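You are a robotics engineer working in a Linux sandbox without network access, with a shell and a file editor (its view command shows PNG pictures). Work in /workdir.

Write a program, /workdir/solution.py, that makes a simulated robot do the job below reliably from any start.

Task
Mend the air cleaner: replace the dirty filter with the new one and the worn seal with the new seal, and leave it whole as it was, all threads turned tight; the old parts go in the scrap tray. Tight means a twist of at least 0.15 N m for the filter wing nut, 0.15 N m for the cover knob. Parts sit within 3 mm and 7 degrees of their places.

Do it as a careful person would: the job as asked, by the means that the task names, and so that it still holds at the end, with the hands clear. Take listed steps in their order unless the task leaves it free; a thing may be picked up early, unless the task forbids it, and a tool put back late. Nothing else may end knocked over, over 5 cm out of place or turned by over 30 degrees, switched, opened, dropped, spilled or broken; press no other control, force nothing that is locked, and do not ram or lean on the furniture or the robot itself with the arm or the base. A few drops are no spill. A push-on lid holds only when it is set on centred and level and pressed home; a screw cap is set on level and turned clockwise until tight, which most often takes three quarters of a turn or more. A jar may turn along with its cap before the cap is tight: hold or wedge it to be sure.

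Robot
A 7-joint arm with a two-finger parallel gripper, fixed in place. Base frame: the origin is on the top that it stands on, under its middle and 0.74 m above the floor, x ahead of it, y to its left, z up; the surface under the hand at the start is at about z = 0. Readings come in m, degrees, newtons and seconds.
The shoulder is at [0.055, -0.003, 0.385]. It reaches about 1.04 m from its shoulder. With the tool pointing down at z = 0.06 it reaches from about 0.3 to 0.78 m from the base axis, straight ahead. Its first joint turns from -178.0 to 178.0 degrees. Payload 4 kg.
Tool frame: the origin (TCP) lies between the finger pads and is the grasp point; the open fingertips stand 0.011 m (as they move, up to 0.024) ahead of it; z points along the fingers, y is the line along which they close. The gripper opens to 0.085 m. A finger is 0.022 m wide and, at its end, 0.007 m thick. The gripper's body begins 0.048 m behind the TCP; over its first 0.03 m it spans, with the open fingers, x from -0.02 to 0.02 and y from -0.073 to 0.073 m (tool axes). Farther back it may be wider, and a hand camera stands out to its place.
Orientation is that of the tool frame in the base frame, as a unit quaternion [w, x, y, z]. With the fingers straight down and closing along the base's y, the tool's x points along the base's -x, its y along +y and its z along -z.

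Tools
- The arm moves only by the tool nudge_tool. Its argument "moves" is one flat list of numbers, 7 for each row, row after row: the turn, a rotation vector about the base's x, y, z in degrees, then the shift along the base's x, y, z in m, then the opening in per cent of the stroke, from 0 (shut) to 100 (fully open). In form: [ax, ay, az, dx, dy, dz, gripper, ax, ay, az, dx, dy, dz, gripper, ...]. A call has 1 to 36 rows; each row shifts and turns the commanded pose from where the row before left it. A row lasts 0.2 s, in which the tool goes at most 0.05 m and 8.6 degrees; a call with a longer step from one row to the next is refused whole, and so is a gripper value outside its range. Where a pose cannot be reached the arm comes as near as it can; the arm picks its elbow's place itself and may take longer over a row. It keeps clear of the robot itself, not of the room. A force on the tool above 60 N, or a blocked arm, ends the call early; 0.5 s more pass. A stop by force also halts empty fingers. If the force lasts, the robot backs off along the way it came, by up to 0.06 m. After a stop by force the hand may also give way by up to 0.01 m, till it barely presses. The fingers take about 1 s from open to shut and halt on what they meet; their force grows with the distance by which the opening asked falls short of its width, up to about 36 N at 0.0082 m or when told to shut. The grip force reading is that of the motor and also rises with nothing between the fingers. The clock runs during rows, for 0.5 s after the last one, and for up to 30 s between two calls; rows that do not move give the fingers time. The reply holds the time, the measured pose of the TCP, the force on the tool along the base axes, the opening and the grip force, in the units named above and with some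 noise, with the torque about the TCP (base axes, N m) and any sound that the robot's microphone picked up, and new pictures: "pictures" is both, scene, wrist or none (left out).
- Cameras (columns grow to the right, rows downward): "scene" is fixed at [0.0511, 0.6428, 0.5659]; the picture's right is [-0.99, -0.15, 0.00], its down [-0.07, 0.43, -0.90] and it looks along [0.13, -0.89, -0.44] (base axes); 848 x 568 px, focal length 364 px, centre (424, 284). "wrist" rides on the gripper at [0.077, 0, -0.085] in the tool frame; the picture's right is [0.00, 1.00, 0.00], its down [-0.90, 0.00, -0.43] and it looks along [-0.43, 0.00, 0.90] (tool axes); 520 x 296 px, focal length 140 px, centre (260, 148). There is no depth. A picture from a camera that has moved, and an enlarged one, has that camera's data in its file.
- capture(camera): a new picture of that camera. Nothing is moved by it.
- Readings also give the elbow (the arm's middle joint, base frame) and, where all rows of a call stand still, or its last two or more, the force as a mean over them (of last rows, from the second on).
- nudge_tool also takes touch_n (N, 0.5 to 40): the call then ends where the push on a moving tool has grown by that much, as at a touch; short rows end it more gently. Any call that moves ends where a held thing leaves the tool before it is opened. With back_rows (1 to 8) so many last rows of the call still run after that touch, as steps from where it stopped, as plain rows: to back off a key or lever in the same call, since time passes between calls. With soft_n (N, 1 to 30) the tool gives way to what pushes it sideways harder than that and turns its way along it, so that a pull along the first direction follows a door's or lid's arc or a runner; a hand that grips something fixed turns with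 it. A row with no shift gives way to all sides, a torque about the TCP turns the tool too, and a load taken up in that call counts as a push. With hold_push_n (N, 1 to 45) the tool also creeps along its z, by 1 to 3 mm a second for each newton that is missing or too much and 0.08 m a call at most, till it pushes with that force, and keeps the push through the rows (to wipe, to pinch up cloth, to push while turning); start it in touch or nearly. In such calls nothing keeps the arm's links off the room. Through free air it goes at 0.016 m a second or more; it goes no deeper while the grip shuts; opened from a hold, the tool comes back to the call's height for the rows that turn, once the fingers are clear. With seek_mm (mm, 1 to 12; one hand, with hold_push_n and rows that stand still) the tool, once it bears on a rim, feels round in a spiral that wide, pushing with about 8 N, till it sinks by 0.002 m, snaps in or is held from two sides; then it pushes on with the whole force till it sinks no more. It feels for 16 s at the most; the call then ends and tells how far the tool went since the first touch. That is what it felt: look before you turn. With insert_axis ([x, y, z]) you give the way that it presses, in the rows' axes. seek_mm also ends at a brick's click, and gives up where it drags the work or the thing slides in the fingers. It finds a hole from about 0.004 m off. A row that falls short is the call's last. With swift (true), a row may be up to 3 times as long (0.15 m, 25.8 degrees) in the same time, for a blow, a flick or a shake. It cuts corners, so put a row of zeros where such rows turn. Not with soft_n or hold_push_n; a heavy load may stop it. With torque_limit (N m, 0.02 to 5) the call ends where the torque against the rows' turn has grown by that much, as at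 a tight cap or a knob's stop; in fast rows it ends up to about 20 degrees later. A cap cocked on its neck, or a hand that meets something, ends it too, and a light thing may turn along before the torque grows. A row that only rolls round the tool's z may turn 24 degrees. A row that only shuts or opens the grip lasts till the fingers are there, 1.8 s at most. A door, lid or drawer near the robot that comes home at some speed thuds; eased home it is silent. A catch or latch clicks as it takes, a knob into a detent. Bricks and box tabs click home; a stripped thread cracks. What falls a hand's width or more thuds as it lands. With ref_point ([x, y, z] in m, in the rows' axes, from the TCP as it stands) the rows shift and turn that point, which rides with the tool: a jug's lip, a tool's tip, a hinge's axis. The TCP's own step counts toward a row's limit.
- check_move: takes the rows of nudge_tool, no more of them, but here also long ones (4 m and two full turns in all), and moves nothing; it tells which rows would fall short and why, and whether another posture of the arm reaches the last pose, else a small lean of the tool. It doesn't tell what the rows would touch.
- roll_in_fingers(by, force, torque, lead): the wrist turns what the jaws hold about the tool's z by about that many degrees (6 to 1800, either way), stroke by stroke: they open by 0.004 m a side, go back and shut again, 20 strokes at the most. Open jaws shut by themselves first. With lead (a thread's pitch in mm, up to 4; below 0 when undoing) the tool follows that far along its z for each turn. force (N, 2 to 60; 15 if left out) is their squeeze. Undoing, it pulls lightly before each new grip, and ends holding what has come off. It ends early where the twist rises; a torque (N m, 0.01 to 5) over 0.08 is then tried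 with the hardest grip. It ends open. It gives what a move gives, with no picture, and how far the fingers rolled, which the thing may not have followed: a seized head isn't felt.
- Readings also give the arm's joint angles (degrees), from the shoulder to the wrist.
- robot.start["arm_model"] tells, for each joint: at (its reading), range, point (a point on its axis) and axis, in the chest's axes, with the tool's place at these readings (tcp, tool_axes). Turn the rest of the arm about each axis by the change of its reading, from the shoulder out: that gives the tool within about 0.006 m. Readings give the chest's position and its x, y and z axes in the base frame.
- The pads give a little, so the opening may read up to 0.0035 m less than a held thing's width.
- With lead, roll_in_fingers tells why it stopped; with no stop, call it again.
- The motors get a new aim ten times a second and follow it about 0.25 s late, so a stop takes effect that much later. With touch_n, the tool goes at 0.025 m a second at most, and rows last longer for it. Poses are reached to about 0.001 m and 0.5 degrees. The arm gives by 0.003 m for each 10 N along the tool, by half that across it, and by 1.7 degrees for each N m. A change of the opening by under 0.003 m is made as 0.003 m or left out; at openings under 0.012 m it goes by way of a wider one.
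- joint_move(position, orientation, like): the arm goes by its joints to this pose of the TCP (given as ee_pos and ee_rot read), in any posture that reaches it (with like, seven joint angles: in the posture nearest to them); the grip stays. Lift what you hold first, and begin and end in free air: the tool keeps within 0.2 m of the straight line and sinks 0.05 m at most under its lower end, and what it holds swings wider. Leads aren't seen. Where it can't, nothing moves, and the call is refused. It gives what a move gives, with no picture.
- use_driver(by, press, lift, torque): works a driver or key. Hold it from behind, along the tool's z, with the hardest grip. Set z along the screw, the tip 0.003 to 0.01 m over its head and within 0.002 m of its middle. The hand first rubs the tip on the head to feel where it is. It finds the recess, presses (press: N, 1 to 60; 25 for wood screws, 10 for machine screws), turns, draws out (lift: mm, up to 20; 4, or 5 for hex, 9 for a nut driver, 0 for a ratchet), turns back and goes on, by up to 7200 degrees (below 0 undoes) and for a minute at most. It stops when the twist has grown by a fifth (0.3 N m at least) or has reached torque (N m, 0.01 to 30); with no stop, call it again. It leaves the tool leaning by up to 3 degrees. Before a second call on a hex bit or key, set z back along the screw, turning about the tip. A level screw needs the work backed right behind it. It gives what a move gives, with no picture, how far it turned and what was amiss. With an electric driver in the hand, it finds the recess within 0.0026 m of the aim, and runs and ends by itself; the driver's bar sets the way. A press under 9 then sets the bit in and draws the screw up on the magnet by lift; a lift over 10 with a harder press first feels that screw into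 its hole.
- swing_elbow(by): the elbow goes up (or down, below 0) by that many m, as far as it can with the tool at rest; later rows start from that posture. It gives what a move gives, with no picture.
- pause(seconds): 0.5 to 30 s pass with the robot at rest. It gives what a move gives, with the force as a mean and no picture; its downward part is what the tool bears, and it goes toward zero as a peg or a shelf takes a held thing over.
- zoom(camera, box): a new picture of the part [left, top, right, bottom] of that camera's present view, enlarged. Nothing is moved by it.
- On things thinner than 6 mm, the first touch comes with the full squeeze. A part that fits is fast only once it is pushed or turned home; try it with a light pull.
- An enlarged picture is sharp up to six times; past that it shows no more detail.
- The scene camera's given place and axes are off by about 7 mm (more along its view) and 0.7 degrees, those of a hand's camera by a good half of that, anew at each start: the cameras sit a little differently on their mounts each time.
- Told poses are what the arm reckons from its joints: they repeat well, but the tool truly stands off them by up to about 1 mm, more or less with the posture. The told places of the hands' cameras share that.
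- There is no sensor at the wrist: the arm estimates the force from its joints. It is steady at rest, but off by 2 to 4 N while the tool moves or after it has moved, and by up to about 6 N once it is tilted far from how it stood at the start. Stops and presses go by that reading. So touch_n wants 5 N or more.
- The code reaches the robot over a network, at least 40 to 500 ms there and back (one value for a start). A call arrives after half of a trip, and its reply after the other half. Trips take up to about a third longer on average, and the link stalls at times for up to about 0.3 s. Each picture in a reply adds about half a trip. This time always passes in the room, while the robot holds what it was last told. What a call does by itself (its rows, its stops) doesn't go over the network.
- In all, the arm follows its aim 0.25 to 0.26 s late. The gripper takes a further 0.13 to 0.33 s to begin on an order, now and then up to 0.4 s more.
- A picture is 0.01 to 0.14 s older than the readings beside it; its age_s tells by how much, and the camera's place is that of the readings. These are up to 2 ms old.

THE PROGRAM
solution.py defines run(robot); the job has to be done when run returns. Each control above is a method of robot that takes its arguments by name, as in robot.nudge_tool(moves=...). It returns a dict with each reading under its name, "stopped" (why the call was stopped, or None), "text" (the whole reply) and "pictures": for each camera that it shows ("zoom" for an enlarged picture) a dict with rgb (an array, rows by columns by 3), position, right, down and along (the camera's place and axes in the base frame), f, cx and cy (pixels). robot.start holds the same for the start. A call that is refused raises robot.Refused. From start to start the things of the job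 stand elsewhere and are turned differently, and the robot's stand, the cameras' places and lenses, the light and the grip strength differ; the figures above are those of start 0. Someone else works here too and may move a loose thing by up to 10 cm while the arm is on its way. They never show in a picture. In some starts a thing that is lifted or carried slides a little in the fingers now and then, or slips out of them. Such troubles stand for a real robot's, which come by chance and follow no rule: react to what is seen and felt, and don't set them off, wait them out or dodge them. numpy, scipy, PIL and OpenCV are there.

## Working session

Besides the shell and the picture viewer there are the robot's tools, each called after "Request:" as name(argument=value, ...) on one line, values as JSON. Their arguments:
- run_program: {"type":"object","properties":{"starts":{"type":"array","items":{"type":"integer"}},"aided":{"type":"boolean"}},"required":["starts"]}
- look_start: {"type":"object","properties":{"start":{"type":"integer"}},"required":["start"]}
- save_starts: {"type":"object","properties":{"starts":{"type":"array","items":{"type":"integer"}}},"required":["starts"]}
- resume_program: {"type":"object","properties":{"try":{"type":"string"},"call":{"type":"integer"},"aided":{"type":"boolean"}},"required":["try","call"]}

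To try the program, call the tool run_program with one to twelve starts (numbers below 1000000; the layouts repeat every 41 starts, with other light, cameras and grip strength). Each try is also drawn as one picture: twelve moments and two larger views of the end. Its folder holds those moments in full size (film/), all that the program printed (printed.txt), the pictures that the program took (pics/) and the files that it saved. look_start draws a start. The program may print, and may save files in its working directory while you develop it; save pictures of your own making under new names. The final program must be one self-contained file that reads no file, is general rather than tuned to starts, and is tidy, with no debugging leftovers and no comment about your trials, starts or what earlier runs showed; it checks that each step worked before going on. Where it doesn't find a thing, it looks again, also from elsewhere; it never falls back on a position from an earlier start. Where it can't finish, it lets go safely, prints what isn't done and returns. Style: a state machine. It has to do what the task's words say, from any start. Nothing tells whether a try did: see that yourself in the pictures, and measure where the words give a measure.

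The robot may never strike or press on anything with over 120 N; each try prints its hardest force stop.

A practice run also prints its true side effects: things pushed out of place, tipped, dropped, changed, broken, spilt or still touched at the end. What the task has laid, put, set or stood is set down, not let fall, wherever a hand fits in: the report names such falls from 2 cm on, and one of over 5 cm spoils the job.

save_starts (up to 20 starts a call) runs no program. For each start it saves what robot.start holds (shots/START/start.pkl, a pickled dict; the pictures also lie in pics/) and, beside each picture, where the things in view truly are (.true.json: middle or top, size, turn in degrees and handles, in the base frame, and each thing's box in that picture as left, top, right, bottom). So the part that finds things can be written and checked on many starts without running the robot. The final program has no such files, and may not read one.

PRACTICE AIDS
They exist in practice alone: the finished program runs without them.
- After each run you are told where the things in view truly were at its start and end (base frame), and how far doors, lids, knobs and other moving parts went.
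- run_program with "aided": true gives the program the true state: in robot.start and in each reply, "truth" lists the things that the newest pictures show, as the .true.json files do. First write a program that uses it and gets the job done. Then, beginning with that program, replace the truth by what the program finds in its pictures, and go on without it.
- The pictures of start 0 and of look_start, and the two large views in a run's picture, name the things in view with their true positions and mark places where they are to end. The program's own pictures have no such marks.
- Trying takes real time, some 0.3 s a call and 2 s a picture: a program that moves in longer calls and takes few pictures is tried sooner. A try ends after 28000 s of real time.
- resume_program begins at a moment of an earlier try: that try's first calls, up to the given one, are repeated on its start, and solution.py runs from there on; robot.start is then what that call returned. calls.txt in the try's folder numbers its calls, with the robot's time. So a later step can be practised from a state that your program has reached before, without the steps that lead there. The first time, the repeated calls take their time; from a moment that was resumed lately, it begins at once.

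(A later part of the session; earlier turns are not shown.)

```bash
cd /workdir; cat src/c_vision.py
```

```text
# ---------------------------------------------------------------------------------------------
# Seeing
# ---------------------------------------------------------------------------------------------

def sample(image, pixels):
    """Interpolate an image at an array of (column, row) places; zero outside it."""
    pixels = (pixels - 0.5).astype(np.float32)
    return cv2.remap(image, pixels[..., 0], pixels[..., 1], cv2.INTER_LINEAR)


def ramp(value, low, high):
    return np.clip((value - low) / (high - low), 0, 1)


def band(value, limits, soft=0.06):
    return ramp(value, limits[0] - soft, limits[0] + soft) * ramp(value, limits[1] + soft, limits[1] - soft)


def told_camera(picture):
    axes = np.stack([picture["right"], picture["down"], picture["along"]], 1)
    return Pose(np.array(picture["position"]), Rotation.from_matrix(axes).as_matrix())


class View:
    """A picture with its camera.  A wrist view also knows the hand and which pixels that hides."""

    def __init__(self, picture, hand=None, seat=None, width=None):
        self.rgb = cv2.GaussianBlur(picture["rgb"].astype(np.float32), (0, 0), 0.7)
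        self.focal, self.centre = picture["f"], np.array([picture["cx"], picture["cy"]])
        self.camera, self.hand, self.width = told_camera(picture), hand, width
        self.clear = np.ones(self.rgb.shape[:2], np.float32)
        logs = np.log(self.rgb + 6)
        self.light = logs.mean(-1)
        self.red_green, self.green_blue = logs[..., 0] - logs[..., 1], logs[..., 1] - logs[..., 2]
        if hand is not None:
            self.reseat(seat)

    def reseat(self, seat):
        """Put the camera at this pose on the hand, and hide nothing but the hand."""
        self.camera = self.hand @ seat
        self.clear[:] = 1
        for ranges in finger_boxes(self.width):
            self.hide(self.hand.apply(box(*ranges)))

    def hide(self, points):
        corners = cv2.convexHull(np.clip(self.project(points), -3000, 3000).astype(np.int32))
        cv2.fillConvexPoly(self.clear, corners, 0)
        cv2.polylines(self.clear, [corners], True, 0, 5)

    def without(self, solids):
        """This view with these things hidden."""
        view = copy.copy(self)
        view.clear = self.clear.copy()
        for solid in solids:
            if solid.top < self.camera.p[2] - 0.02:
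                view.hide(solid.corners(0.002))
        return view

    def project(self, points):
        local = (points - self.camera.p) @ self.camera.R
        return self.centre + self.focal * local[..., :2] / np.maximum(local[..., 2:], 1e-3)

    def pixel_size(self, point):
        return max((point - self.camera.p) @ self.camera.R[:, 2], 0.02) / self.focal

    def tinted(self, part):
        if part.dark:
            return 0.3 * self.rgb.min(-1) - self.rgb.max(-1)
        tint = self.rgb @ np.float32(part.tint)
        return tint * 300 / (self.rgb.sum(-1) + 18) if part.shiny else tint

    def coloured_like(self, part):
        hue = band(self.red_green, part.hue[0]) * band(self.green_blue, part.hue[1])
        return np.maximum(hue, ramp(self.rgb[..., :2].min(-1), 205, 230) * part.shiny).astype(np.float32)

    def dark(self):
        return ramp(self.light - np.median(self.light), -0.3, -0.6)

    def bench_top(self):
        """How much each pixel looks like the bare bench, the bluest broad surface within reach."""
        blue = cv2.GaussianBlur(-self.red_green - self.green_blue, (0, 0), 0.8)
        spots = self.project(np.array([[polar(angle, radius, 0) for angle in range(-110, 111, 2)]
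                                       for radius in np.arange(0.2, 0.85, 0.02)]))
        seen = sample(self.clear, spots) > 0.99
        if seen.sum() < 50:
            return np.zeros_like(blue)
        blues, lights = sample(blue, spots)[seen], sample(self.light, spots)[seen]
        level = np.median(blues[blues > np.percentile(blues, 92) - 0.12])
        light = np.median(lights[blues > level - 0.1])
        return (band(blue - level, (-0.16, 0.3), 0.04) * ramp(self.light - light, 0.65, 0.5)
                * self.clear).astype(np.float32)


class Grid:
    """Square cells over a stretch of the bench; arrays on it are indexed [y, x]."""

    def __init__(self, middle, half, step):
        self.step = step
        self.xs, self.ys = (m + np.arange(-h, h + step / 2, step) for m, h in
                            zip(middle[:2], np.broadcast_to(half, 2)))
        self.x, self.y = np.meshgrid(self.xs, self.ys)

    def points(self, z=0.0):
        return np.stack([self.x, self.y, np.full(self.x.shape, z)], -1)

    def distance(self, point):
        return np.hypot(self.x - point[0], self.y - point[1])

    def pixels(self, points):
        return (points[..., :2] - (self.xs[0], self.ys[0])) / self.step + 0.5

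    def best(self, score):
        cell = np.unravel_index(np.argmax(score), score.shape)
        return np.array([self.x[cell], self.y[cell], 0.0]), float(score[cell])


def mean_over(kernel, values, valid):
    """Mean of the valid values under a kernel at every cell, and the share that was valid."""
    kernel = kernel.astype(np.float32) / kernel.sum()
    share = cv2.filter2D(valid, -1, kernel, borderType=cv2.BORDER_CONSTANT)
    total = cv2.filter2D(values * valid, -1, kernel, borderType=cv2.BORDER_CONSTANT)
    return total / np.maximum(share, 0.05), share


def contrast(view, likeness, part, grid, support):
    """For each cell, how much more alike the pixels on a part there are than those around; NaN where unseen."""
    inner, outer, z = part.patch
    margin = PLATE_RADIUS if part is PAN else part.radius * 1.1
    reach = Grid((0, 0), math.ceil(margin * 1.5 / grid.step) * grid.step, grid.step).distance((0, 0))
    pixels = view.project(grid.points(support + z))
    colour, valid = sample(likeness, pixels), sample(view.clear, pixels)
    inside, share = mean_over((reach >= inner) & (reach <= outer), colour, valid)
    around, _ = mean_over((reach >= margin) & (reach <= margin * 1.5), colour, valid)
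    return np.where(share > 0.6, inside - around, np.nan)


def agreed(scores):
    """Per cell the mean of the two best views, so that a hidden view does no harm."""
    ranked = -np.sort(-np.array(scores), axis=0)
    best = np.nan_to_num(ranked[0], nan=-1.0)
    if len(scores) == 1:
        return best
    return (best + np.where(np.isnan(ranked[1]), 0.6 * best, ranked[1])) / 2


def outline(view, part, pose, spacing=5):
    """Points on the part's visible edges (own frame), with the picture direction of falling tint."""
    eye = pose.inverse().apply(view.camera.p)
    hulls, points, normals = [], [np.zeros((0, 3))], [np.zeros((0, 2))]
    for piece in part.pieces:
        pixels = view.project(pose.apply(piece))
        order = cv2.convexHull(pixels.astype(np.float32), returnPoints=False)[:, 0]
        hulls.append((piece[order], pixels[order]))

    def uncovered(found, skip=None):
        pixels = view.project(pose.apply(found))
        keep = np.ones(len(found), bool)
        for index, (_, hull) in enumerate(hulls):
            if index != skip:
                contour = hull.astype(np.float32)
                keep &= [cv2.pointPolygonTest(contour, tuple(map(float, p)), True) < -1.5 for p in pixels]
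        return keep

    for index, (corners, pixels) in enumerate(hulls):
        sides = np.roll(pixels, -1, 0) - pixels
        lengths = np.linalg.norm(sides, axis=1) + 1e-9
        ends = np.cumsum(lengths)
        along = np.arange(spacing / 2, ends[-1], max(spacing, ends[-1] / 1000))
        side = np.searchsorted(ends, along)
        share = (1 - (ends[side] - along) / lengths[side])[:, None]
        found = corners[side] * (1 - share) + np.roll(corners, -1, 0)[side] * share
        normal = sides[side][:, ::-1] * (1, -1) / lengths[side][:, None]
        normal *= np.sign(np.sum((pixels[side] - pixels.mean(0)) * normal, 1))[:, None]
        keep = uncovered(found, index) if len(found) else np.zeros(0, bool)
        points.append(found[keep])
        normals.append(normal[keep])
    for radius, z, sign in part.rings:
        count = int(np.clip(2 * np.pi * radius / view.pixel_size(pose.p) / spacing, 12, 120))
        found = circle(radius, z, count)
        pixels = view.project(pose.apply(found))
        normal = (np.roll(pixels, -1, 0) - np.roll(pixels, 1, 0))[:, ::-1] * (1, -1)
        normal *= sign * np.sign(np.sum((pixels - pixels.mean(0)) * normal, 1))[:, None]
        normal /= np.linalg.norm(normal, axis=1, keepdims=True) + 1e-9
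        # A bore's wall shows only where it faces the camera, its dark depth only where it does not.
        facing = np.sum((found - eye)[:, :2] * found[:, :2], 1) / radius / abs(eye[2] - z)
        keep = facing > 0.05 if part is PAN else (facing < 0.05) | (radius < 0.01)
        points.append(found[keep])
        normals.append(normal[keep])
    points, normals = np.vstack(points), np.vstack(normals)
    if len(points):
        keep = sample(view.clear, view.project(pose.apply(points))[None])[0] > 0.99
        points, normals = points[keep], normals[keep]
    return points, normals


def trace(view, part, pose, reach):
    """Find the picture's edges within `reach` (m) of the part's outline.

    Returns the model points, the pixels found for them, their normals and which ones are sharp.
    """
    points, normals = outline(view, part, pose)
    if not len(points):
        return points, normals, normals, np.zeros(0, bool)
    pixels = view.project(pose.apply(points))
    span = max(2.0, reach / view.pixel_size(pose.apply(UP * part.height)))
    steps = np.arange(-span - 1, span + 1.01, 0.5)
    places = pixels[:, None] + normals[:, None] * steps[:, None]
    profile = sample(view.tinted(part), places)
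    valid = sample(view.clear, places) > 0.99
    fall = (profile[:, :-4] - profile[:, 4:]) * (valid[:, :-4] & valid[:, 4:])
    steps = steps[2:-2]
    peak = np.clip(np.argmax(fall * (1 - 0.4 * (steps / span) ** 2), 1), 1, len(steps) - 2)
    before, top, after = (fall[np.arange(len(peak)), peak + k] for k in (-1, 0, 1))
    offset = steps[peak] + 0.25 * np.clip((before - after) / np.minimum(before - 2 * top + after, -1e-6), -2, 2)
    sharp = (top > 3.5) & (top >= before) & (top >= after)
    return points, pixels + normals * offset[:, None], normals, sharp


def misfit(view, pose, traced):
    """Distances (mm) from the outline at this pose to the traced edges."""
    points, pixels, normals, sharp = traced
    error = np.sum((view.project(pose.apply(points)) - pixels) * normals, 1)
    return (error * view.pixel_size(pose.apply(points.mean(0))) * 1000)[sharp] if len(points) else error


def fit_outline(view, part, place, spreads, reach):
    """Adjust the numbers that `place` turns into a pose until the outline lies on the picture's edges.

    `spreads` says how far from zero each number is likely to be.  Returns the numbers and the share
    of the outline that the picture bears out.
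    """
    spreads = np.array(spreads, float)
    scaled = np.zeros(len(spreads))
    for stage in (reach, reach / 2, reach / 4, 0.001, 0.001):
        traced = trace(view, part, place(scaled * spreads), stage)
        if traced[3].sum() < 10:
            return scaled * spreads, 0.0
        scaled = least_squares(lambda x: np.r_[misfit(view, place(x * spreads), traced), 0.3 * x], scaled,
                               loss="cauchy", f_scale=max(0.25, stage * 200), max_nfev=25).x
    pose = place(scaled * spreads)
    traced = trace(view, part, pose, 0.002)
    close = abs(misfit(view, pose, traced)) < max(0.5, 700 * view.pixel_size(pose.p))
    return scaled * spreads, close.sum() / max(len(traced[3]), 25)


def best_overlay(view, part, poses, shifts):
    """The pose and the shift, of those given, that lay the outline best on the picture's edges."""
    step = np.linalg.norm(shifts[1] - shifts[0]) / view.pixel_size(poses[0].p)
    tint = cv2.GaussianBlur(view.tinted(part), (0, 0), max(0.8, 0.5 * step))
    fall = -np.dstack([cv2.Sobel(tint, -1, 1, 0), cv2.Sobel(tint, -1, 0, 1)]) / 8
    fall *= (view.clear / np.sqrt((fall ** 2).sum(-1) + (4 / max(2, step)) ** 2))[..., None]
    best = -1.0, poses[0], shifts[0]
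    for pose in poses:
        points, normals = outline(view, part, pose, spacing=8)
        if len(points) >= 10:
            agreement = (sample(fall, view.project(pose.apply(points) + shifts[:, None])) * normals).sum(-1)
            scores = (np.maximum(agreement, 0) ** 3).mean(1)
            if scores.max() > best[0]:
                best = scores.max(), pose, shifts[scores.argmax()]
    return best[1:]


def turns_of(part, pose):
    """The poses that a part which is not round could be in, turned about its own axis."""
    turns = np.arange(-part.period / 2, part.period / 2, 5) if part.period else [0]
    return [pose @ Pose(np.zeros(3), rot_z(turn)) for turn in turns]


def looks_right(view, part, pose):
    """True if the part's colour shows at this pose, and the bore of its underside just if that faces up."""
    if part.mouth and not 25 < pose.tilt < 155:
        rings = np.array([circle(radius, part.height * (pose.tilt < 90)) for radius in part.mouth])
        bore, face = np.median(sample(view.light, view.project(pose.apply(rings))), 1)
        if (bore < face - 0.3) != (pose.tilt > 90):
            return False
    inner, outer, z = part.patch
    pixels = view.project(pose.apply(circle((inner + outer) / 2, z)))[None]
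    seen = sample(view.clear, pixels)
    return (sample(view.coloured_like(part), pixels) * seen).sum() > 0.3 * seen.sum() > 0


def measure_standing(view, part, near, within):
    """Pose of a part that stands upright at the height of `near`, and how sure that is (0 to 1)."""
    step = max(0.001, within / 20)
    shifts = Grid((0, 0), within, step).points().reshape(-1, 3)
    guess, shift = best_overlay(view, part, turns_of(part, Pose(near)), shifts)

    def place(x):
        return Pose(near + shift + (x[0], x[1], 0), guess.R @ rot_z(x[2]))

    numbers, sure = fit_outline(view, part, place, (0.005, 0.005, 8), 0.002 + step)
    return place(numbers), sure * looks_right(view, part, place(numbers))


def measure_fallen(view, part, places, within, solids=()):
    """Pose of a part that lies anyhow near one of these places and in no solid, and how sure that is (0 to 1)."""
    shape, step = whole(part), within / 20
    shifts = Grid((0, 0), within, step).points().reshape(-1, 3)
    middle = Pose(UP * part.height / 2)

    def fit(model, guess, freedom):
        def place(x):
            turn = rot_z(x[5]) @ guess.R @ Rotation.from_rotvec([*x[3:5], x[6]], degrees=True).as_matrix()
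            return Pose((guess @ middle).p + (x[0], x[1], max(x[2], -0.001)), turn) @ middle.inverse()

        spreads = (0.005, 0.005, 0.008 * freedom, 15 * freedom, 15 * freedom, 15, 10)
        numbers, sure = fit_outline(view, model, place, spreads, 0.002 + step)
        return place(numbers), sure * looks_right(view, part, place(numbers)), model

    def loosen(pose, _, model):
        free, sure, _ = fit(model, pose, 1)
        change = pose.inverse() @ free
        return pose if change.tilt < 7 and np.linalg.norm((change @ middle).p - middle.p) < 0.007 else free, sure

    def possible(pose):
        foot = at_height((pose @ middle).p, pose.apply(np.vstack(shape.pieces))[:, 2].min())
        return foot[2] < max(place[2] for place in places) + 0.012 and all(
            solid.distance((pose @ middle).p) > -0.003 and (pose.tilt > 8 or solid.distance(foot) > -0.007)
            for solid in solids)

    def best(results):
        return max(((pose, sure * possible(pose)) for pose, sure, *_ in results), key=lambda result: result[1])

    found = []
    for place in places:
        found.append((*measure_standing(view, part, place, within), part))
        for tilt in part.tilts:
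            poses = [resting(part, place, heading, tilt) for heading in range(0, 360, 10)]
            guess, shift = best_overlay(view, shape, poses, shifts)
            found.append(fit(shape, guess.moved(shift), 0.001))
    lying = best(found)
    if lying[1] > 0.75:
        return lying
    propped = best(loosen(*result) for result in found)
    return propped if propped[1] > lying[1] + 0.2 else lying


def measure_held(view, part, expected, fresh):
    """Pose in the tool frame of the part between the pads, and how sure that is (0 to 1).

    One picture tells depth poorly, so only one thing is let vary at a time: a part may be a little off
    centre in a fresh grip, it may slide along the fingers, and it may, least likely, swing between them.
    """
    hand, pivot, model = view.hand, expected.apply(waist(part)), part
    if part.squeeze:
        squash = (1, min(1, view.width / part.grip_width), 1)
        model = dataclasses.replace(part, pieces=(part.pieces[0] * squash,))
    turns = range(-25, 26, 5) if part.period else [0]
    poses = [hand @ expected @ Pose(np.zeros(3), rot_z(turn)) for turn in turns]

    def fit(axis, low, high, swing):
        slides = np.arange(low, high + 0.0005, 0.001)[:, None] * np.eye(3)[axis]
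        guess, shift = best_overlay(view, model, poses, slides @ hand.R.T)

        def in_hand(x):
            slide = shift @ hand.R + x[0] * np.eye(3)[axis] + (0, x[1], 0)
            return (Pose(pivot + slide, rot_y(x[2] * swing)) @ Pose(-pivot) @ hand.inverse() @ guess
                    @ Pose(np.zeros(3), rot_z(x[3] * bool(part.period))))

        numbers, sure = fit_outline(view, model, lambda x: hand @ in_hand(x), (0.003, 0.0005, 3, 8), 0.0025)
        return in_hand(numbers), sure * looks_right(view, part, hand @ in_hand(numbers))

    if fresh:
        held, sure = fit(0, -0.001, 0.001, False)
        if sure > 0.5 and np.linalg.norm(held.p - expected.p) < 0.0017:
            return held, sure
    slid = fit(2, -0.004, 0.012, False)
    if slid[1] > 0.5 or part.lead:
        return slid
    swung = fit(2, -0.004, 0.012, True)
    return swung if swung[1] > slid[1] + 0.2 else slid


def calibrate_seat(views, seat, spot):
    """Find the wrist camera's true seat, and the cover's place, from several views of the cover."""
    spreads = np.array([0.004] * 3 + [0.006] * 3 + [0.03] * 2)
    scaled = np.zeros(8)

    def apply(x):
        shift, turn, slide = np.split(x * spreads, (3, 6))
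        trial = seat @ Pose(shift, Rotation.from_rotvec(turn).as_matrix())
        for view in views:
            view.camera = view.hand @ trial
        return trial, Pose(spot + (*slide, 0))

    def errors(x, traced):
        pose = apply(x)[1]
        return np.concatenate([misfit(view, pose, edges) for view, edges in zip(views, traced)] + [x])

    for reach in (0.016, 0.008, 0.004, 0.0015, 0.001):
        traced = [trace(view, COVER, apply(scaled)[1], reach) for view in views]
        scaled = least_squares(errors, scaled, args=(traced,), loss="cauchy", f_scale=max(0.4, reach * 200)).x
    seat, pose = apply(scaled)
    sure = min(np.sum(abs(misfit(view, pose, edges)) < 0.6) / max(len(edges[3]), 25)
               for view, edges in zip(views, traced))
    return seat, pose.p, sure


def tray_match(views, grid, last=None):
    """Best (pose, score) for the tray: a patch of its size that is not bench, with bench around it."""
    pixels = [view.project(grid.points(TRAY_HEIGHT / 2)) for view in views]
    valid = sum(sample(view.clear, uv) for view, uv in zip(views, pixels))
    bench = sum(sample(view.bench_top(), uv) for view, uv in zip(views, pixels)) / np.maximum(valid, 1e-3)
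    valid = np.minimum(valid, 1)
    cells = Grid((0, 0), math.ceil(0.16 / grid.step) * grid.step, grid.step).points()
    best = Pose(np.zeros(3)), -1.0
    for yaw in range(0, 180, 3):
        beyond = (abs((cells @ rot_z(yaw))[..., :2]) - TRAY_SIZE / 2).max(-1)
        inside, share = mean_over(beyond < -0.004, bench, valid)
        around, rim = mean_over((beyond > 0.004) & (beyond < 0.03), bench, valid)
        moved = 0 if last is None else ramp(grid.distance(last), 0.015, 0.03)
        spot, score = grid.best(np.where((share > 0.45) & (rim > 0.35), around - inside - 0.15 * moved, -1))
        if score > best[1]:
            best = Pose(spot, rot_z(yaw)), score
    return best
```

```bash
cd /workdir; cat src/d_bench.py src/e_arm.py
```

```text
# ---------------------------------------------------------------------------------------------
# The work place
# ---------------------------------------------------------------------------------------------

@dataclasses.dataclass
class Solid:
    """An upright prism from the bench to `top`: a rectangle with these half sides, grown by a radius."""
    pose: Pose
    top: float
    radius: float = 0.0
    half: tuple = (0.0, 0.0)
    wall: float = math.inf    # how thick it is, if hollow

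    @classmethod
    def of(cls, part, pose):
        """The prisms that enclose a part."""
        middle, points = pose.apply(UP * part.height / 2), pose.apply(envelope(part))
        if part is COVER and pose.tilt < 8:
            return [cls(Pose(middle), pose.p[2] + COVER_SHOULDER, part.radius),
                    cls(Pose(middle), pose.p[2] + part.height, part.grip_width / 2)]
        return [cls(Pose(middle), points[:, 2].max(), max(apart(point, middle) for point in points))]

    def beside(self, points):
        local = abs((points - self.pose.p) @ self.pose.R)[..., :2] - self.half
        outside = np.linalg.norm(np.maximum(local, 0), axis=-1) + np.minimum(local.max(-1), 0) - self.radius
        return np.maximum(outside, -outside - self.wall)

    def distance(self, points):
        beside, above = self.beside(points), points[..., 2] - self.top
        return np.where((beside > 0) & (above > 0), np.hypot(beside, above), np.maximum(beside, above))

    def corners(self, margin=0.0):
        (x, y), ring = self.half, circle(self.radius + margin, 0, 16)
        corners = box((-x, x), (-y, y), (0, self.top))[:, None] + ring
        return Pose(at_height(self.pose.p, 0), self.pose.R).apply(corners.reshape(-1, 3))


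ROBOT_STAND = [Solid(Pose(np.array([0.0225, 0.0425, 0])), 0.10, half=(0.1025, 0.1675)),
               Solid(Pose(SHOULDER), 0.30, 0.055), Solid(Pose(np.array([-0.05, 0.17, 0])), 0.30, 0.04)]


def arm_posture(hand):
    """The wrist and the elbow (kept up) for this tool pose, and the degrees left to a joint's limit."""
    wrist = hand.p - WRIST_TO_TCP * hand.R[:, 2]
    span = np.linalg.norm(wrist - SHOULDER)
    cosine = (span ** 2 - UPPER_ARM ** 2 - FOREARM ** 2) / (2 * UPPER_ARM * FOREARM)
    bend = math.acos(min(1.0, max(-1.0, cosine)))
    tilt = (math.atan2(apart(wrist, SHOULDER), wrist[2] - SHOULDER[2])
            - math.atan2(FOREARM * math.sin(bend), UPPER_ARM + FOREARM * math.cos(bend)))
    upper_arm = rot_z(bearing(wrist)) @ rot_y(math.degrees(tilt))
    forearm = upper_arm @ rot_y(math.degrees(bend))[:, 2]
    flex = math.acos(min(1.0, forearm @ hand.R[:, 2]))
    margin = min(145 - math.degrees(bend), 117 - math.degrees(flex), 112 - abs(bearing(wrist)),
                 (UPPER_ARM + FOREARM - span) * 600)
    return wrist, SHOULDER + UPPER_ARM * upper_arm[:, 2], margin


@functools.cache
def hand_points(width):
    """Points all over the hand, in the tool frame."""
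    return np.vstack([box(*(np.linspace(low, high, 2 + int(abs(high - low) / 0.035)) for low, high in ranges))
                      for ranges in finger_boxes(width) + WRIST_BOXES])


class Bench:
    """Where things are, and how much room they leave."""

    LEVELS = np.arange(0, 0.40, 0.01)
    TALLEST = 0.28
    BLOCKED = 100

    def __init__(self):
        self.grid = Grid((0.25, 0), (0.9, 1.05), 0.01)
        self.stud, self.plate_yaw = None, 0
        self.tray = None
        self.stack = [WORN_SEAL, DIRTY_FILTER, NUT, COVER, KNOB]
        self.loose = {}
        self.bare = np.ones(self.grid.x.shape, np.float32)
        self.room = np.ones((len(self.LEVELS), *self.grid.x.shape))

    def parts(self, without=()):
        """The parts whose places are known; `without` names some, or PAN for all on the stud, to leave out."""
        poses = dict(self.loose)
        if self.stud is not None and PAN not in without:
            poses.update({part: Pose(at_height(self.stud, part.seat)) for part in self.stack})
        return [solid for part, pose in poses.items() if part not in without for solid in Solid.of(part, pose)]

    def solids(self, without=()):
        """All known things; `without` names parts, PAN (the whole cleaner) or Goal.TRAY to leave out."""
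        found = ROBOT_STAND + self.parts(without)
        if self.stud is not None and PAN not in without:
            middle = Pose(self.stud)
            found += [self.plate(self.plate_yaw), Solid(middle, COVER.seat, PAN.radius),
                      Solid(middle, PAN.height, PAN.radius, wall=0.003),
                      Solid(middle, SPIGOT_TOP, SPIGOT_RADIUS), Solid(middle, STUD_TIP, 0.006)]
        if self.tray is not None and Goal.TRAY not in without:
            found += [self.tray_floor(), Solid(self.tray, TRAY_HEIGHT, half=TRAY_SIZE / 2, wall=TRAY_WALL)]
        return found

    def plate(self, yaw):
        return Solid(Pose(self.stud, rot_z(yaw)), PLATE_HEIGHT, 0.005, PLATE_SIZE / 2)

    def tray_floor(self):
        return Solid(self.tray, TRAY_FLOOR, half=TRAY_SIZE / 2)

    def in_tray(self, point):
        return self.tray_floor().beside(point) < -TRAY_WALL

    def stands_free(self, part):
        return part in self.loose and self.loose[part].tilt < 8 and self.loose[part].p[2] < 0.003

    def lies_in_tray(self, part):
        return part in self.loose and self.in_tray(self.loose[part].apply(UP * part.height / 2))

    def supports(self, part, place):
        """The heights of all that a part could be lying on near this place."""
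        cells = Grid(place, 0.02, 0.005).points()
        tops = np.max([solid.top * (solid.beside(cells) < 0) for solid in self.solids((part,))
                       if solid.wall == math.inf], 0)
        levels, counts = np.unique(tops, return_counts=True)
        return levels[counts >= 8]

    def chart_bare(self, views):
        """Map the bare bench: all that some view shows as such."""
        seen = np.max([sample(view.bench_top(), view.project(self.grid.points())) for view in views], axis=0)
        self.bare = ndimage.binary_opening(seen > 0.6, iterations=2).astype(np.float32)
        cells = self.grid.points()
        self.plate_yaw = min(range(0, 180, 3), key=lambda yaw: np.sum(
            seen * ramp(self.plate(yaw).beside(cells), 0.02, -0.02)))

    def known(self):
        """The map of the bare bench, with what the job's own things stand on."""
        if self.tray is None:
            return self.bare
        cells, own = self.grid.points(), self.solids()[len(ROBOT_STAND):]
        return np.maximum(self.bare, np.min([solid.beside(cells) for solid in own], 0) < 0.02)

    def chart_room(self, views):
        """Map the distance to unknown things, which fill all space that no line of sight has crossed."""
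        free = np.zeros(self.room.shape, bool)
        for view in views:
            backdrop = view.bench_top()
            for solid in ROBOT_STAND[:1] + self.solids()[len(ROBOT_STAND):]:
                corners = np.clip(view.project(solid.corners(0.015)), -3000, 3000).astype(np.int32)
                cv2.fillConvexPoly(backdrop, cv2.convexHull(corners), 1)
            backdrop = cv2.morphologyEx(backdrop * view.clear, cv2.MORPH_OPEN, np.ones((5, 5)))
            free |= np.array([sample(backdrop, view.project(self.grid.points(z))) > 0.5 for z in self.LEVELS])
        free[self.LEVELS > self.TALLEST] = True
        filled = np.logical_and.accumulate(~ndimage.binary_opening(free, np.ones((3, 1, 1))), axis=0)
        filled &= ndimage.binary_opening(filled[2])
        self.room = (ndimage.distance_transform_edt(~filled) - ndimage.distance_transform_edt(filled)) * 0.01

    def awkwardness(self, hand, points, solids):
        """Zero for a tool pose with ample reach and room for these points of it; over 4 for a bad one."""
        wrist, elbow, margin = arm_posture(hand)
        forearm = np.linspace(wrist, elbow, 6)[:4, None] + box(*[(-0.035, 0.035)] * 3)
        points = np.vstack([hand.apply(points), *forearm])
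        cells = np.c_[points[:, 2] / 0.01, self.grid.pixels(points)[:, ::-1] - 0.5]
        unknown = ndimage.map_coordinates(self.room, cells.T, order=1, mode="nearest").min()
        known = min(solid.distance(points).min() for solid in solids)
        return (5 * max(0, 1 - margin / 12) ** 2 + 5 * max(0, 1 - known / 0.02) ** 2
                + 2 * float(np.clip(1 - unknown / 0.04, 0, 2)) ** 2 + self.BLOCKED * (known < 0.001 or margin < -3))

    def likelihood(self, part, views, near=None):
        """A grid, and how likely the part is on each cell: by its colour and the bare bench around it."""
        step = max(0.0025, part.radius / 8)
        grid = Grid((0.25, 0), (0.9, 1.05), step) if near is None else Grid(near, 0.25, step)
        cells, whole_cleaner = self.grid.pixels(grid.points()), part is PAN or part in self.stack
        support = part.seat if whole_cleaner else 0.0
        others = self.parts((part, PAN) if whole_cleaner else (part,))
        score = agreed([contrast(view.without(others), view.coloured_like(part) * (view.dark() if part.dark else 1),
                                 part, grid, support) for view in views])
        reach = Grid((0, 0), 0.16, 0.01).distance((0, 0)) - (PLATE_RADIUS if whole_cleaner else part.radius)
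        around, _ = mean_over((reach > 0.015) & (reach < 0.05), self.known(), np.ones_like(self.bare))
        score *= 0.4 + 0.6 * ramp(sample(around, cells), 0.2, 0.7)
        if self.tray is not None and not whole_cleaner:
            others = self.solids((part,))
            strays = [contrast(view.without(others), 1 - view.bench_top(), part, grid, 0) for view in views]
            score += np.maximum(agreed(strays), 0) * sample(self.bare, cells)
        return grid, np.where(abs(grid.distance(SHOULDER) - 0.58) < 0.46, score, -1)

    def spot(self, part, views):
        """The most likely place of a part, and its score."""
        grid, score = self.likelihood(part, views)
        return grid.best(score)

    def parking(self, part, near, rejected=()):
        """Places to set a part aside, best first: near a point, with room all round and out of the way."""
        cells = self.grid.points()
        room = ndimage.distance_transform_edt(self.bare) * self.grid.step
        for solid in self.solids((part,)):
            room = np.minimum(room, solid.beside(cells))
        for other, pose in self.loose.items():
            if other in (NEW_SEAL, NEW_FILTER) and part is COVER:
                lane = Pose(pose.p, rot_z(bearing(pose.p))) @ Pose(np.array([-0.08, 0, 0]))
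                room = np.minimum(room, Solid(lane, 0, half=(0.08, 0.02)).beside(cells))
        for place in rejected:
            room = np.minimum(room, self.grid.distance(place))
        reach = self.grid.distance(SHOULDER)
        score = (np.minimum(room - part.radius, 0.055 if part is COVER else 0.075) - 0.15 * self.grid.distance(near)
                 - np.maximum(0, abs(reach - 0.47) - 0.14))
        score[abs(np.arctan2(self.grid.y, self.grid.x - SHOULDER[0])) > math.radians(98)] = -1
        places = []
        while not places or (len(places) < 10 and score.max() > -0.15):
            places.append(self.grid.best(score)[0])
            score[(self.grid.distance(places[-1]) < 0.06) | (room < part.radius + 0.04)] = -1
        return places

    def tray_places(self, part):
        """Free places for a part in the tray; the first part leaves room for the second."""
        x, y = TRAY_SIZE / 2 - TRAY_WALL - part.radius - 0.011
        places = self.tray.apply(box(np.linspace(-x, x, 5), (-y, 0, y), (TRAY_FLOOR,)))
        others = [solid for solid in self.parts((part, PAN)) if self.in_tray(solid.pose.p)]
        if not others:
            return [place for place in places if apart(place, self.tray.p) >= x - 0.001]
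        gaps = np.min([other.beside(places) for other in others], 0) - part.radius
        return list(places[gaps >= min(0.01, gaps.max() - 0.002)])


# ---------------------------------------------------------------------------------------------
# Moving
# ---------------------------------------------------------------------------------------------

FAST, CARRY, GENTLE, SLOW, CREEP = 0.04, 0.02, 0.01, 0.003, 0.001    # metres a row
SURVEY_HEIGHT = 0.42    # well over all that stands on the bench
SLIP = 0.005            # the fingers close by more than this only if their load has gone or swung round


def turn_between(a, b):
    return Rotation.from_matrix(b.R @ a.R.T).as_rotvec(degrees=True)


def between(start, end, share):
    turn = Rotation.from_rotvec(share * turn_between(start, end), degrees=True).as_matrix()
    return Pose(start.p + share * (end.p - start.p), turn @ start.R)


def swing(start, end, roll):
    """Poses from one tool pose to another, by which the wrist goes round the shoulder and unwinds `roll`.

    The hand changes its heading only while it hangs straight down, which keeps the wrist from flipping.
    """
    def coordinates(pose, roll):
        wrist = pose.p - WRIST_TO_TCP * pose.R[:, 2]
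        angle = bearing(wrist)
        return np.array([angle, apart(wrist, SHOULDER), pose.p[2],
                         roll + wrap(pose.yaw - angle - roll), lean_of(pose)])

    def pose_at(angle, radius, z, turn, lean):
        axes = tool_axes(angle + turn, lean)
        return Pose(at_height(polar(angle, radius, 0) + WRIST_TO_TCP * axes[:, 2], z), axes)

    first, last = coordinates(start, roll), coordinates(end, 0)
    knots = [first, last]
    if abs(first[3] - last[3]) > 10:
        knots[1:1] = [np.r_[(2 * near + far)[:3] / 3, near[3], 0]
                      for near, far in ((first, last), (last, first)) if abs(near[4]) > 10]
    poses = [start]
    for a, b in zip(knots, knots[1:]):
        count = 1 + int(max(abs(b - a) / (2.5, 0.025, 0.05, 10, 5)))
        poses += [pose_at(*values) for values in np.linspace(a, b, count + 1)[1:]]
    return poses


class Arm:
    """The robot's controls.  Rows add to the commanded pose, so that is tracked as `aim`."""

    def __init__(self, robot):
        self.robot, self.reading = robot, robot.start
        self.aim, self.opening = self.pose, STROKE
        self.lens = robot.start["pictures"]["wrist"]
        self.seat = self.pose.inverse() @ told_camera(self.lens)

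    @property
    def pose(self):
        w, *xyz = self.reading["ee_rot"]
        return Pose(np.array(self.reading["ee_pos"]), Rotation.from_quat([*xyz, w]).as_matrix())

    @property
    def width(self):
        return self.reading["width"]

    @property
    def clasps(self):
        """True if something keeps the fingers from the opening asked."""
        return self.width > 0.0015 and (self.width > self.opening + 0.001 or self.reading["finger_force"] > 2.5)

    @property
    def load(self):
        return -self.reading["force"][2]

    @property
    def twist(self):
        return self.reading["torque"][2]

    @property
    def roll(self):
        return self.reading["joint angles"][4] + self.reading["joint angles"][6]

    @property
    def wrist_reversed(self):
        return self.reading["joint angles"][5] < 0

    @property
    def cramped(self):
        elbow, forearm, wrist, hand = self.reading["joint angles"][3:]
        return not (8 < elbow < 143 and 0 <= wrist < 110 and max(abs(forearm), abs(hand)) < 168)

    def rows(self, poses):
        """Rows through these poses, rounded so that the robot takes them as they are, and their end."""
        values, end = [], self.aim
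        for pose in poses:
            turn, shift = turn_between(end, pose).round(1), (pose.p - end.p).round(4)
            values += [*turn.tolist(), *shift.tolist(), 100 * self.opening / STROKE]
            end = Pose(end.p + shift, Rotation.from_rotvec(turn, degrees=True).as_matrix() @ end.R)
        return values, end

    def follow(self, poses, **guard):
        """One row to each pose.  True if the guard (a touch or a torque) ended the move.

        The move goes on after a row that fell short, and after a soft thing's give that the robot took for a loss.
        """
        width = self.width
        for _ in range(5):
            moves, end = self.rows(poses)
            self.reading = self.robot.nudge_tool(moves=moves, **guard)
            stopped = self.reading["stopped"] or next((key for key in self.reading if "out of reach" in key), None)
            self.aim = self.pose if stopped else end
            if not stopped:
                return False
            if "left the tool" in stopped or self.width < width - SLIP:
                self.rest()
                if not self.clasps or self.width < width - SLIP:
                    raise Setback("the fingers have lost their hold")
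            elif guard and "asked" in stopped:
                return True
            elif "out of reach" not in stopped:
                break
            poses = poses[np.argmin([200 * np.linalg.norm(pose.p - self.aim.p)
                                     + np.linalg.norm(turn_between(pose, self.aim)) for pose in poses]):]
        raise Setback(stopped)

    def glide(self, knots, pace, **guard):
        """Go through these poses with a soft start and end.  True if the guard ended the move."""
        knots = [self.aim, *knots]
        marks = np.cumsum([0] + [max(np.linalg.norm(b.p - a.p) / pace,
                                     np.linalg.norm(turn_between(a, b)) / min(7.5, 300 * pace))
                                 for a, b in zip(knots, knots[1:])])
        if marks[-1] * pace < 0.0003:
            return False
        calls = math.ceil(marks[-1] / 34)
        count = math.ceil(marks[-1] / calls) + 2
        steps = np.minimum(3, np.minimum(np.arange(count), np.arange(count)[::-1]) + 1)
        for call in range(calls):
            shares = (call + np.cumsum(steps) / steps.sum()) / calls
            poses = [between(knots[int(place)], knots[math.ceil(place)], place % 1)
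                     for place in np.interp(shares, marks / marks[-1], range(len(knots)))]
            if self.follow(poses, **guard):
                return True
        return False

    def go(self, target, pace, **guard):
        return self.glide([target], pace, **guard)

    def rest(self):
        """Give the fingers time to come to rest."""
        self.reading = self.robot.pause(seconds=1)

    def settle(self, target, pace=GENTLE):
        """Go to a pose in free air and take out what the readings show to be left."""
        self.go(target, pace)
        error = max(np.linalg.norm(self.pose.p - target.p) * 1000, np.linalg.norm(turn_between(self.pose, target)))
        if error > 5:
            raise Setback("something is in the hand's way")
        if error > 0.7:
            self.aim = between(self.aim, self.pose, 1 if error > 1.5 else 0.5)
            self.go(target, GENTLE)

    def feel(self, target, pace, force=6):
        """Go straight towards a pose.  True if something stopped the tool twice at the same place."""
        stop = None
        while self.go(target, pace if stop is None else min(pace, 0.002), touch_n=force):
            if stop is not None and np.linalg.norm(self.pose.p - stop) < 0.0012:
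                return True
            stop = self.pose.p
        return False

    def let_up(self, target):
        """End a push with the fingertips, which the robot may report as a thing leaving the tool."""
        with contextlib.suppress(Setback):
            self.go(target, SLOW)
        self.go(target, SLOW)

    def seek(self):
        """Feel round for a hole, pressing down."""
        self.reading = self.robot.nudge_tool(moves=self.rows([self.aim] * 3)[0], hold_push_n=8, seek_mm=3,
                                             insert_axis=[0, 0, -1])
        self.aim = self.pose

    def grip(self, opening):
        """Open or shut the fingers; asked again if the call ends early."""
        self.opening = min(opening, STROKE)
        try:
            self.follow([self.aim])
        except Setback:
            self.follow([self.aim])

    def raise_elbow(self):
        if abs(self.reading["joint angles"][2]) > 35:
            self.reading = self.robot.swing_elbow(by=0.3)
            if np.linalg.norm(self.pose.p - self.aim.p) > 0.003:
                self.follow([self.aim] * 3)

    def reset_posture(self):
        """Go high and turn the joints to the posture that leaves the hand most room to roll."""
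        angle = float(np.clip(bearing(self.aim.p), -70, 70))
        with contextlib.suppress(Setback):
            self.go(Pose(polar(angle, 0.45, SURVEY_HEIGHT), tool_axes(self.aim.yaw, 10)), FAST)
        self.raise_elbow()
        x, y, z, w = Rotation.from_matrix(tool_axes(angle, 20)).as_quat().tolist()
        with contextlib.suppress(self.robot.Refused):
            self.reading = self.robot.joint_move(position=self.aim.p.tolist(), orientation=[w, x, y, z],
                                                 like=[angle, 10, 0, 95, 0, 55, 0])
            self.aim = self.pose

    def can_follow(self, poses):
        return "would fall short" not in self.robot.check_move(moves=self.rows(poses)[0])

    def look(self):
        return View(self.robot.capture(camera="wrist")["pictures"]["wrist"], self.pose, self.seat, self.width)

    def look_from_scene(self):
        return View(self.robot.capture(camera="scene")["pictures"]["scene"])

    def close_up(self, point, half):
        """An enlarged wrist view that reaches `half` above and below a point."""
        x, y, depth = (self.pose @ self.seat).inverse().apply(point)
        size = np.array(self.lens["rgb"].shape[1::-1])
        reach = size / size[1] * np.clip(self.lens["f"] * half / depth, 25, size[1] / 2)
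        middle = np.array([self.lens["cx"], self.lens["cy"]]) + self.lens["f"] * np.array([x, y]) / depth
        middle = np.clip(middle, reach, size - reach)
        reply = self.robot.zoom(camera="wrist", box=[int(edge) for edge in (*(middle - reach), *(middle + reach))])
        return View(reply["pictures"]["zoom"], self.pose, self.seat, self.width)
```

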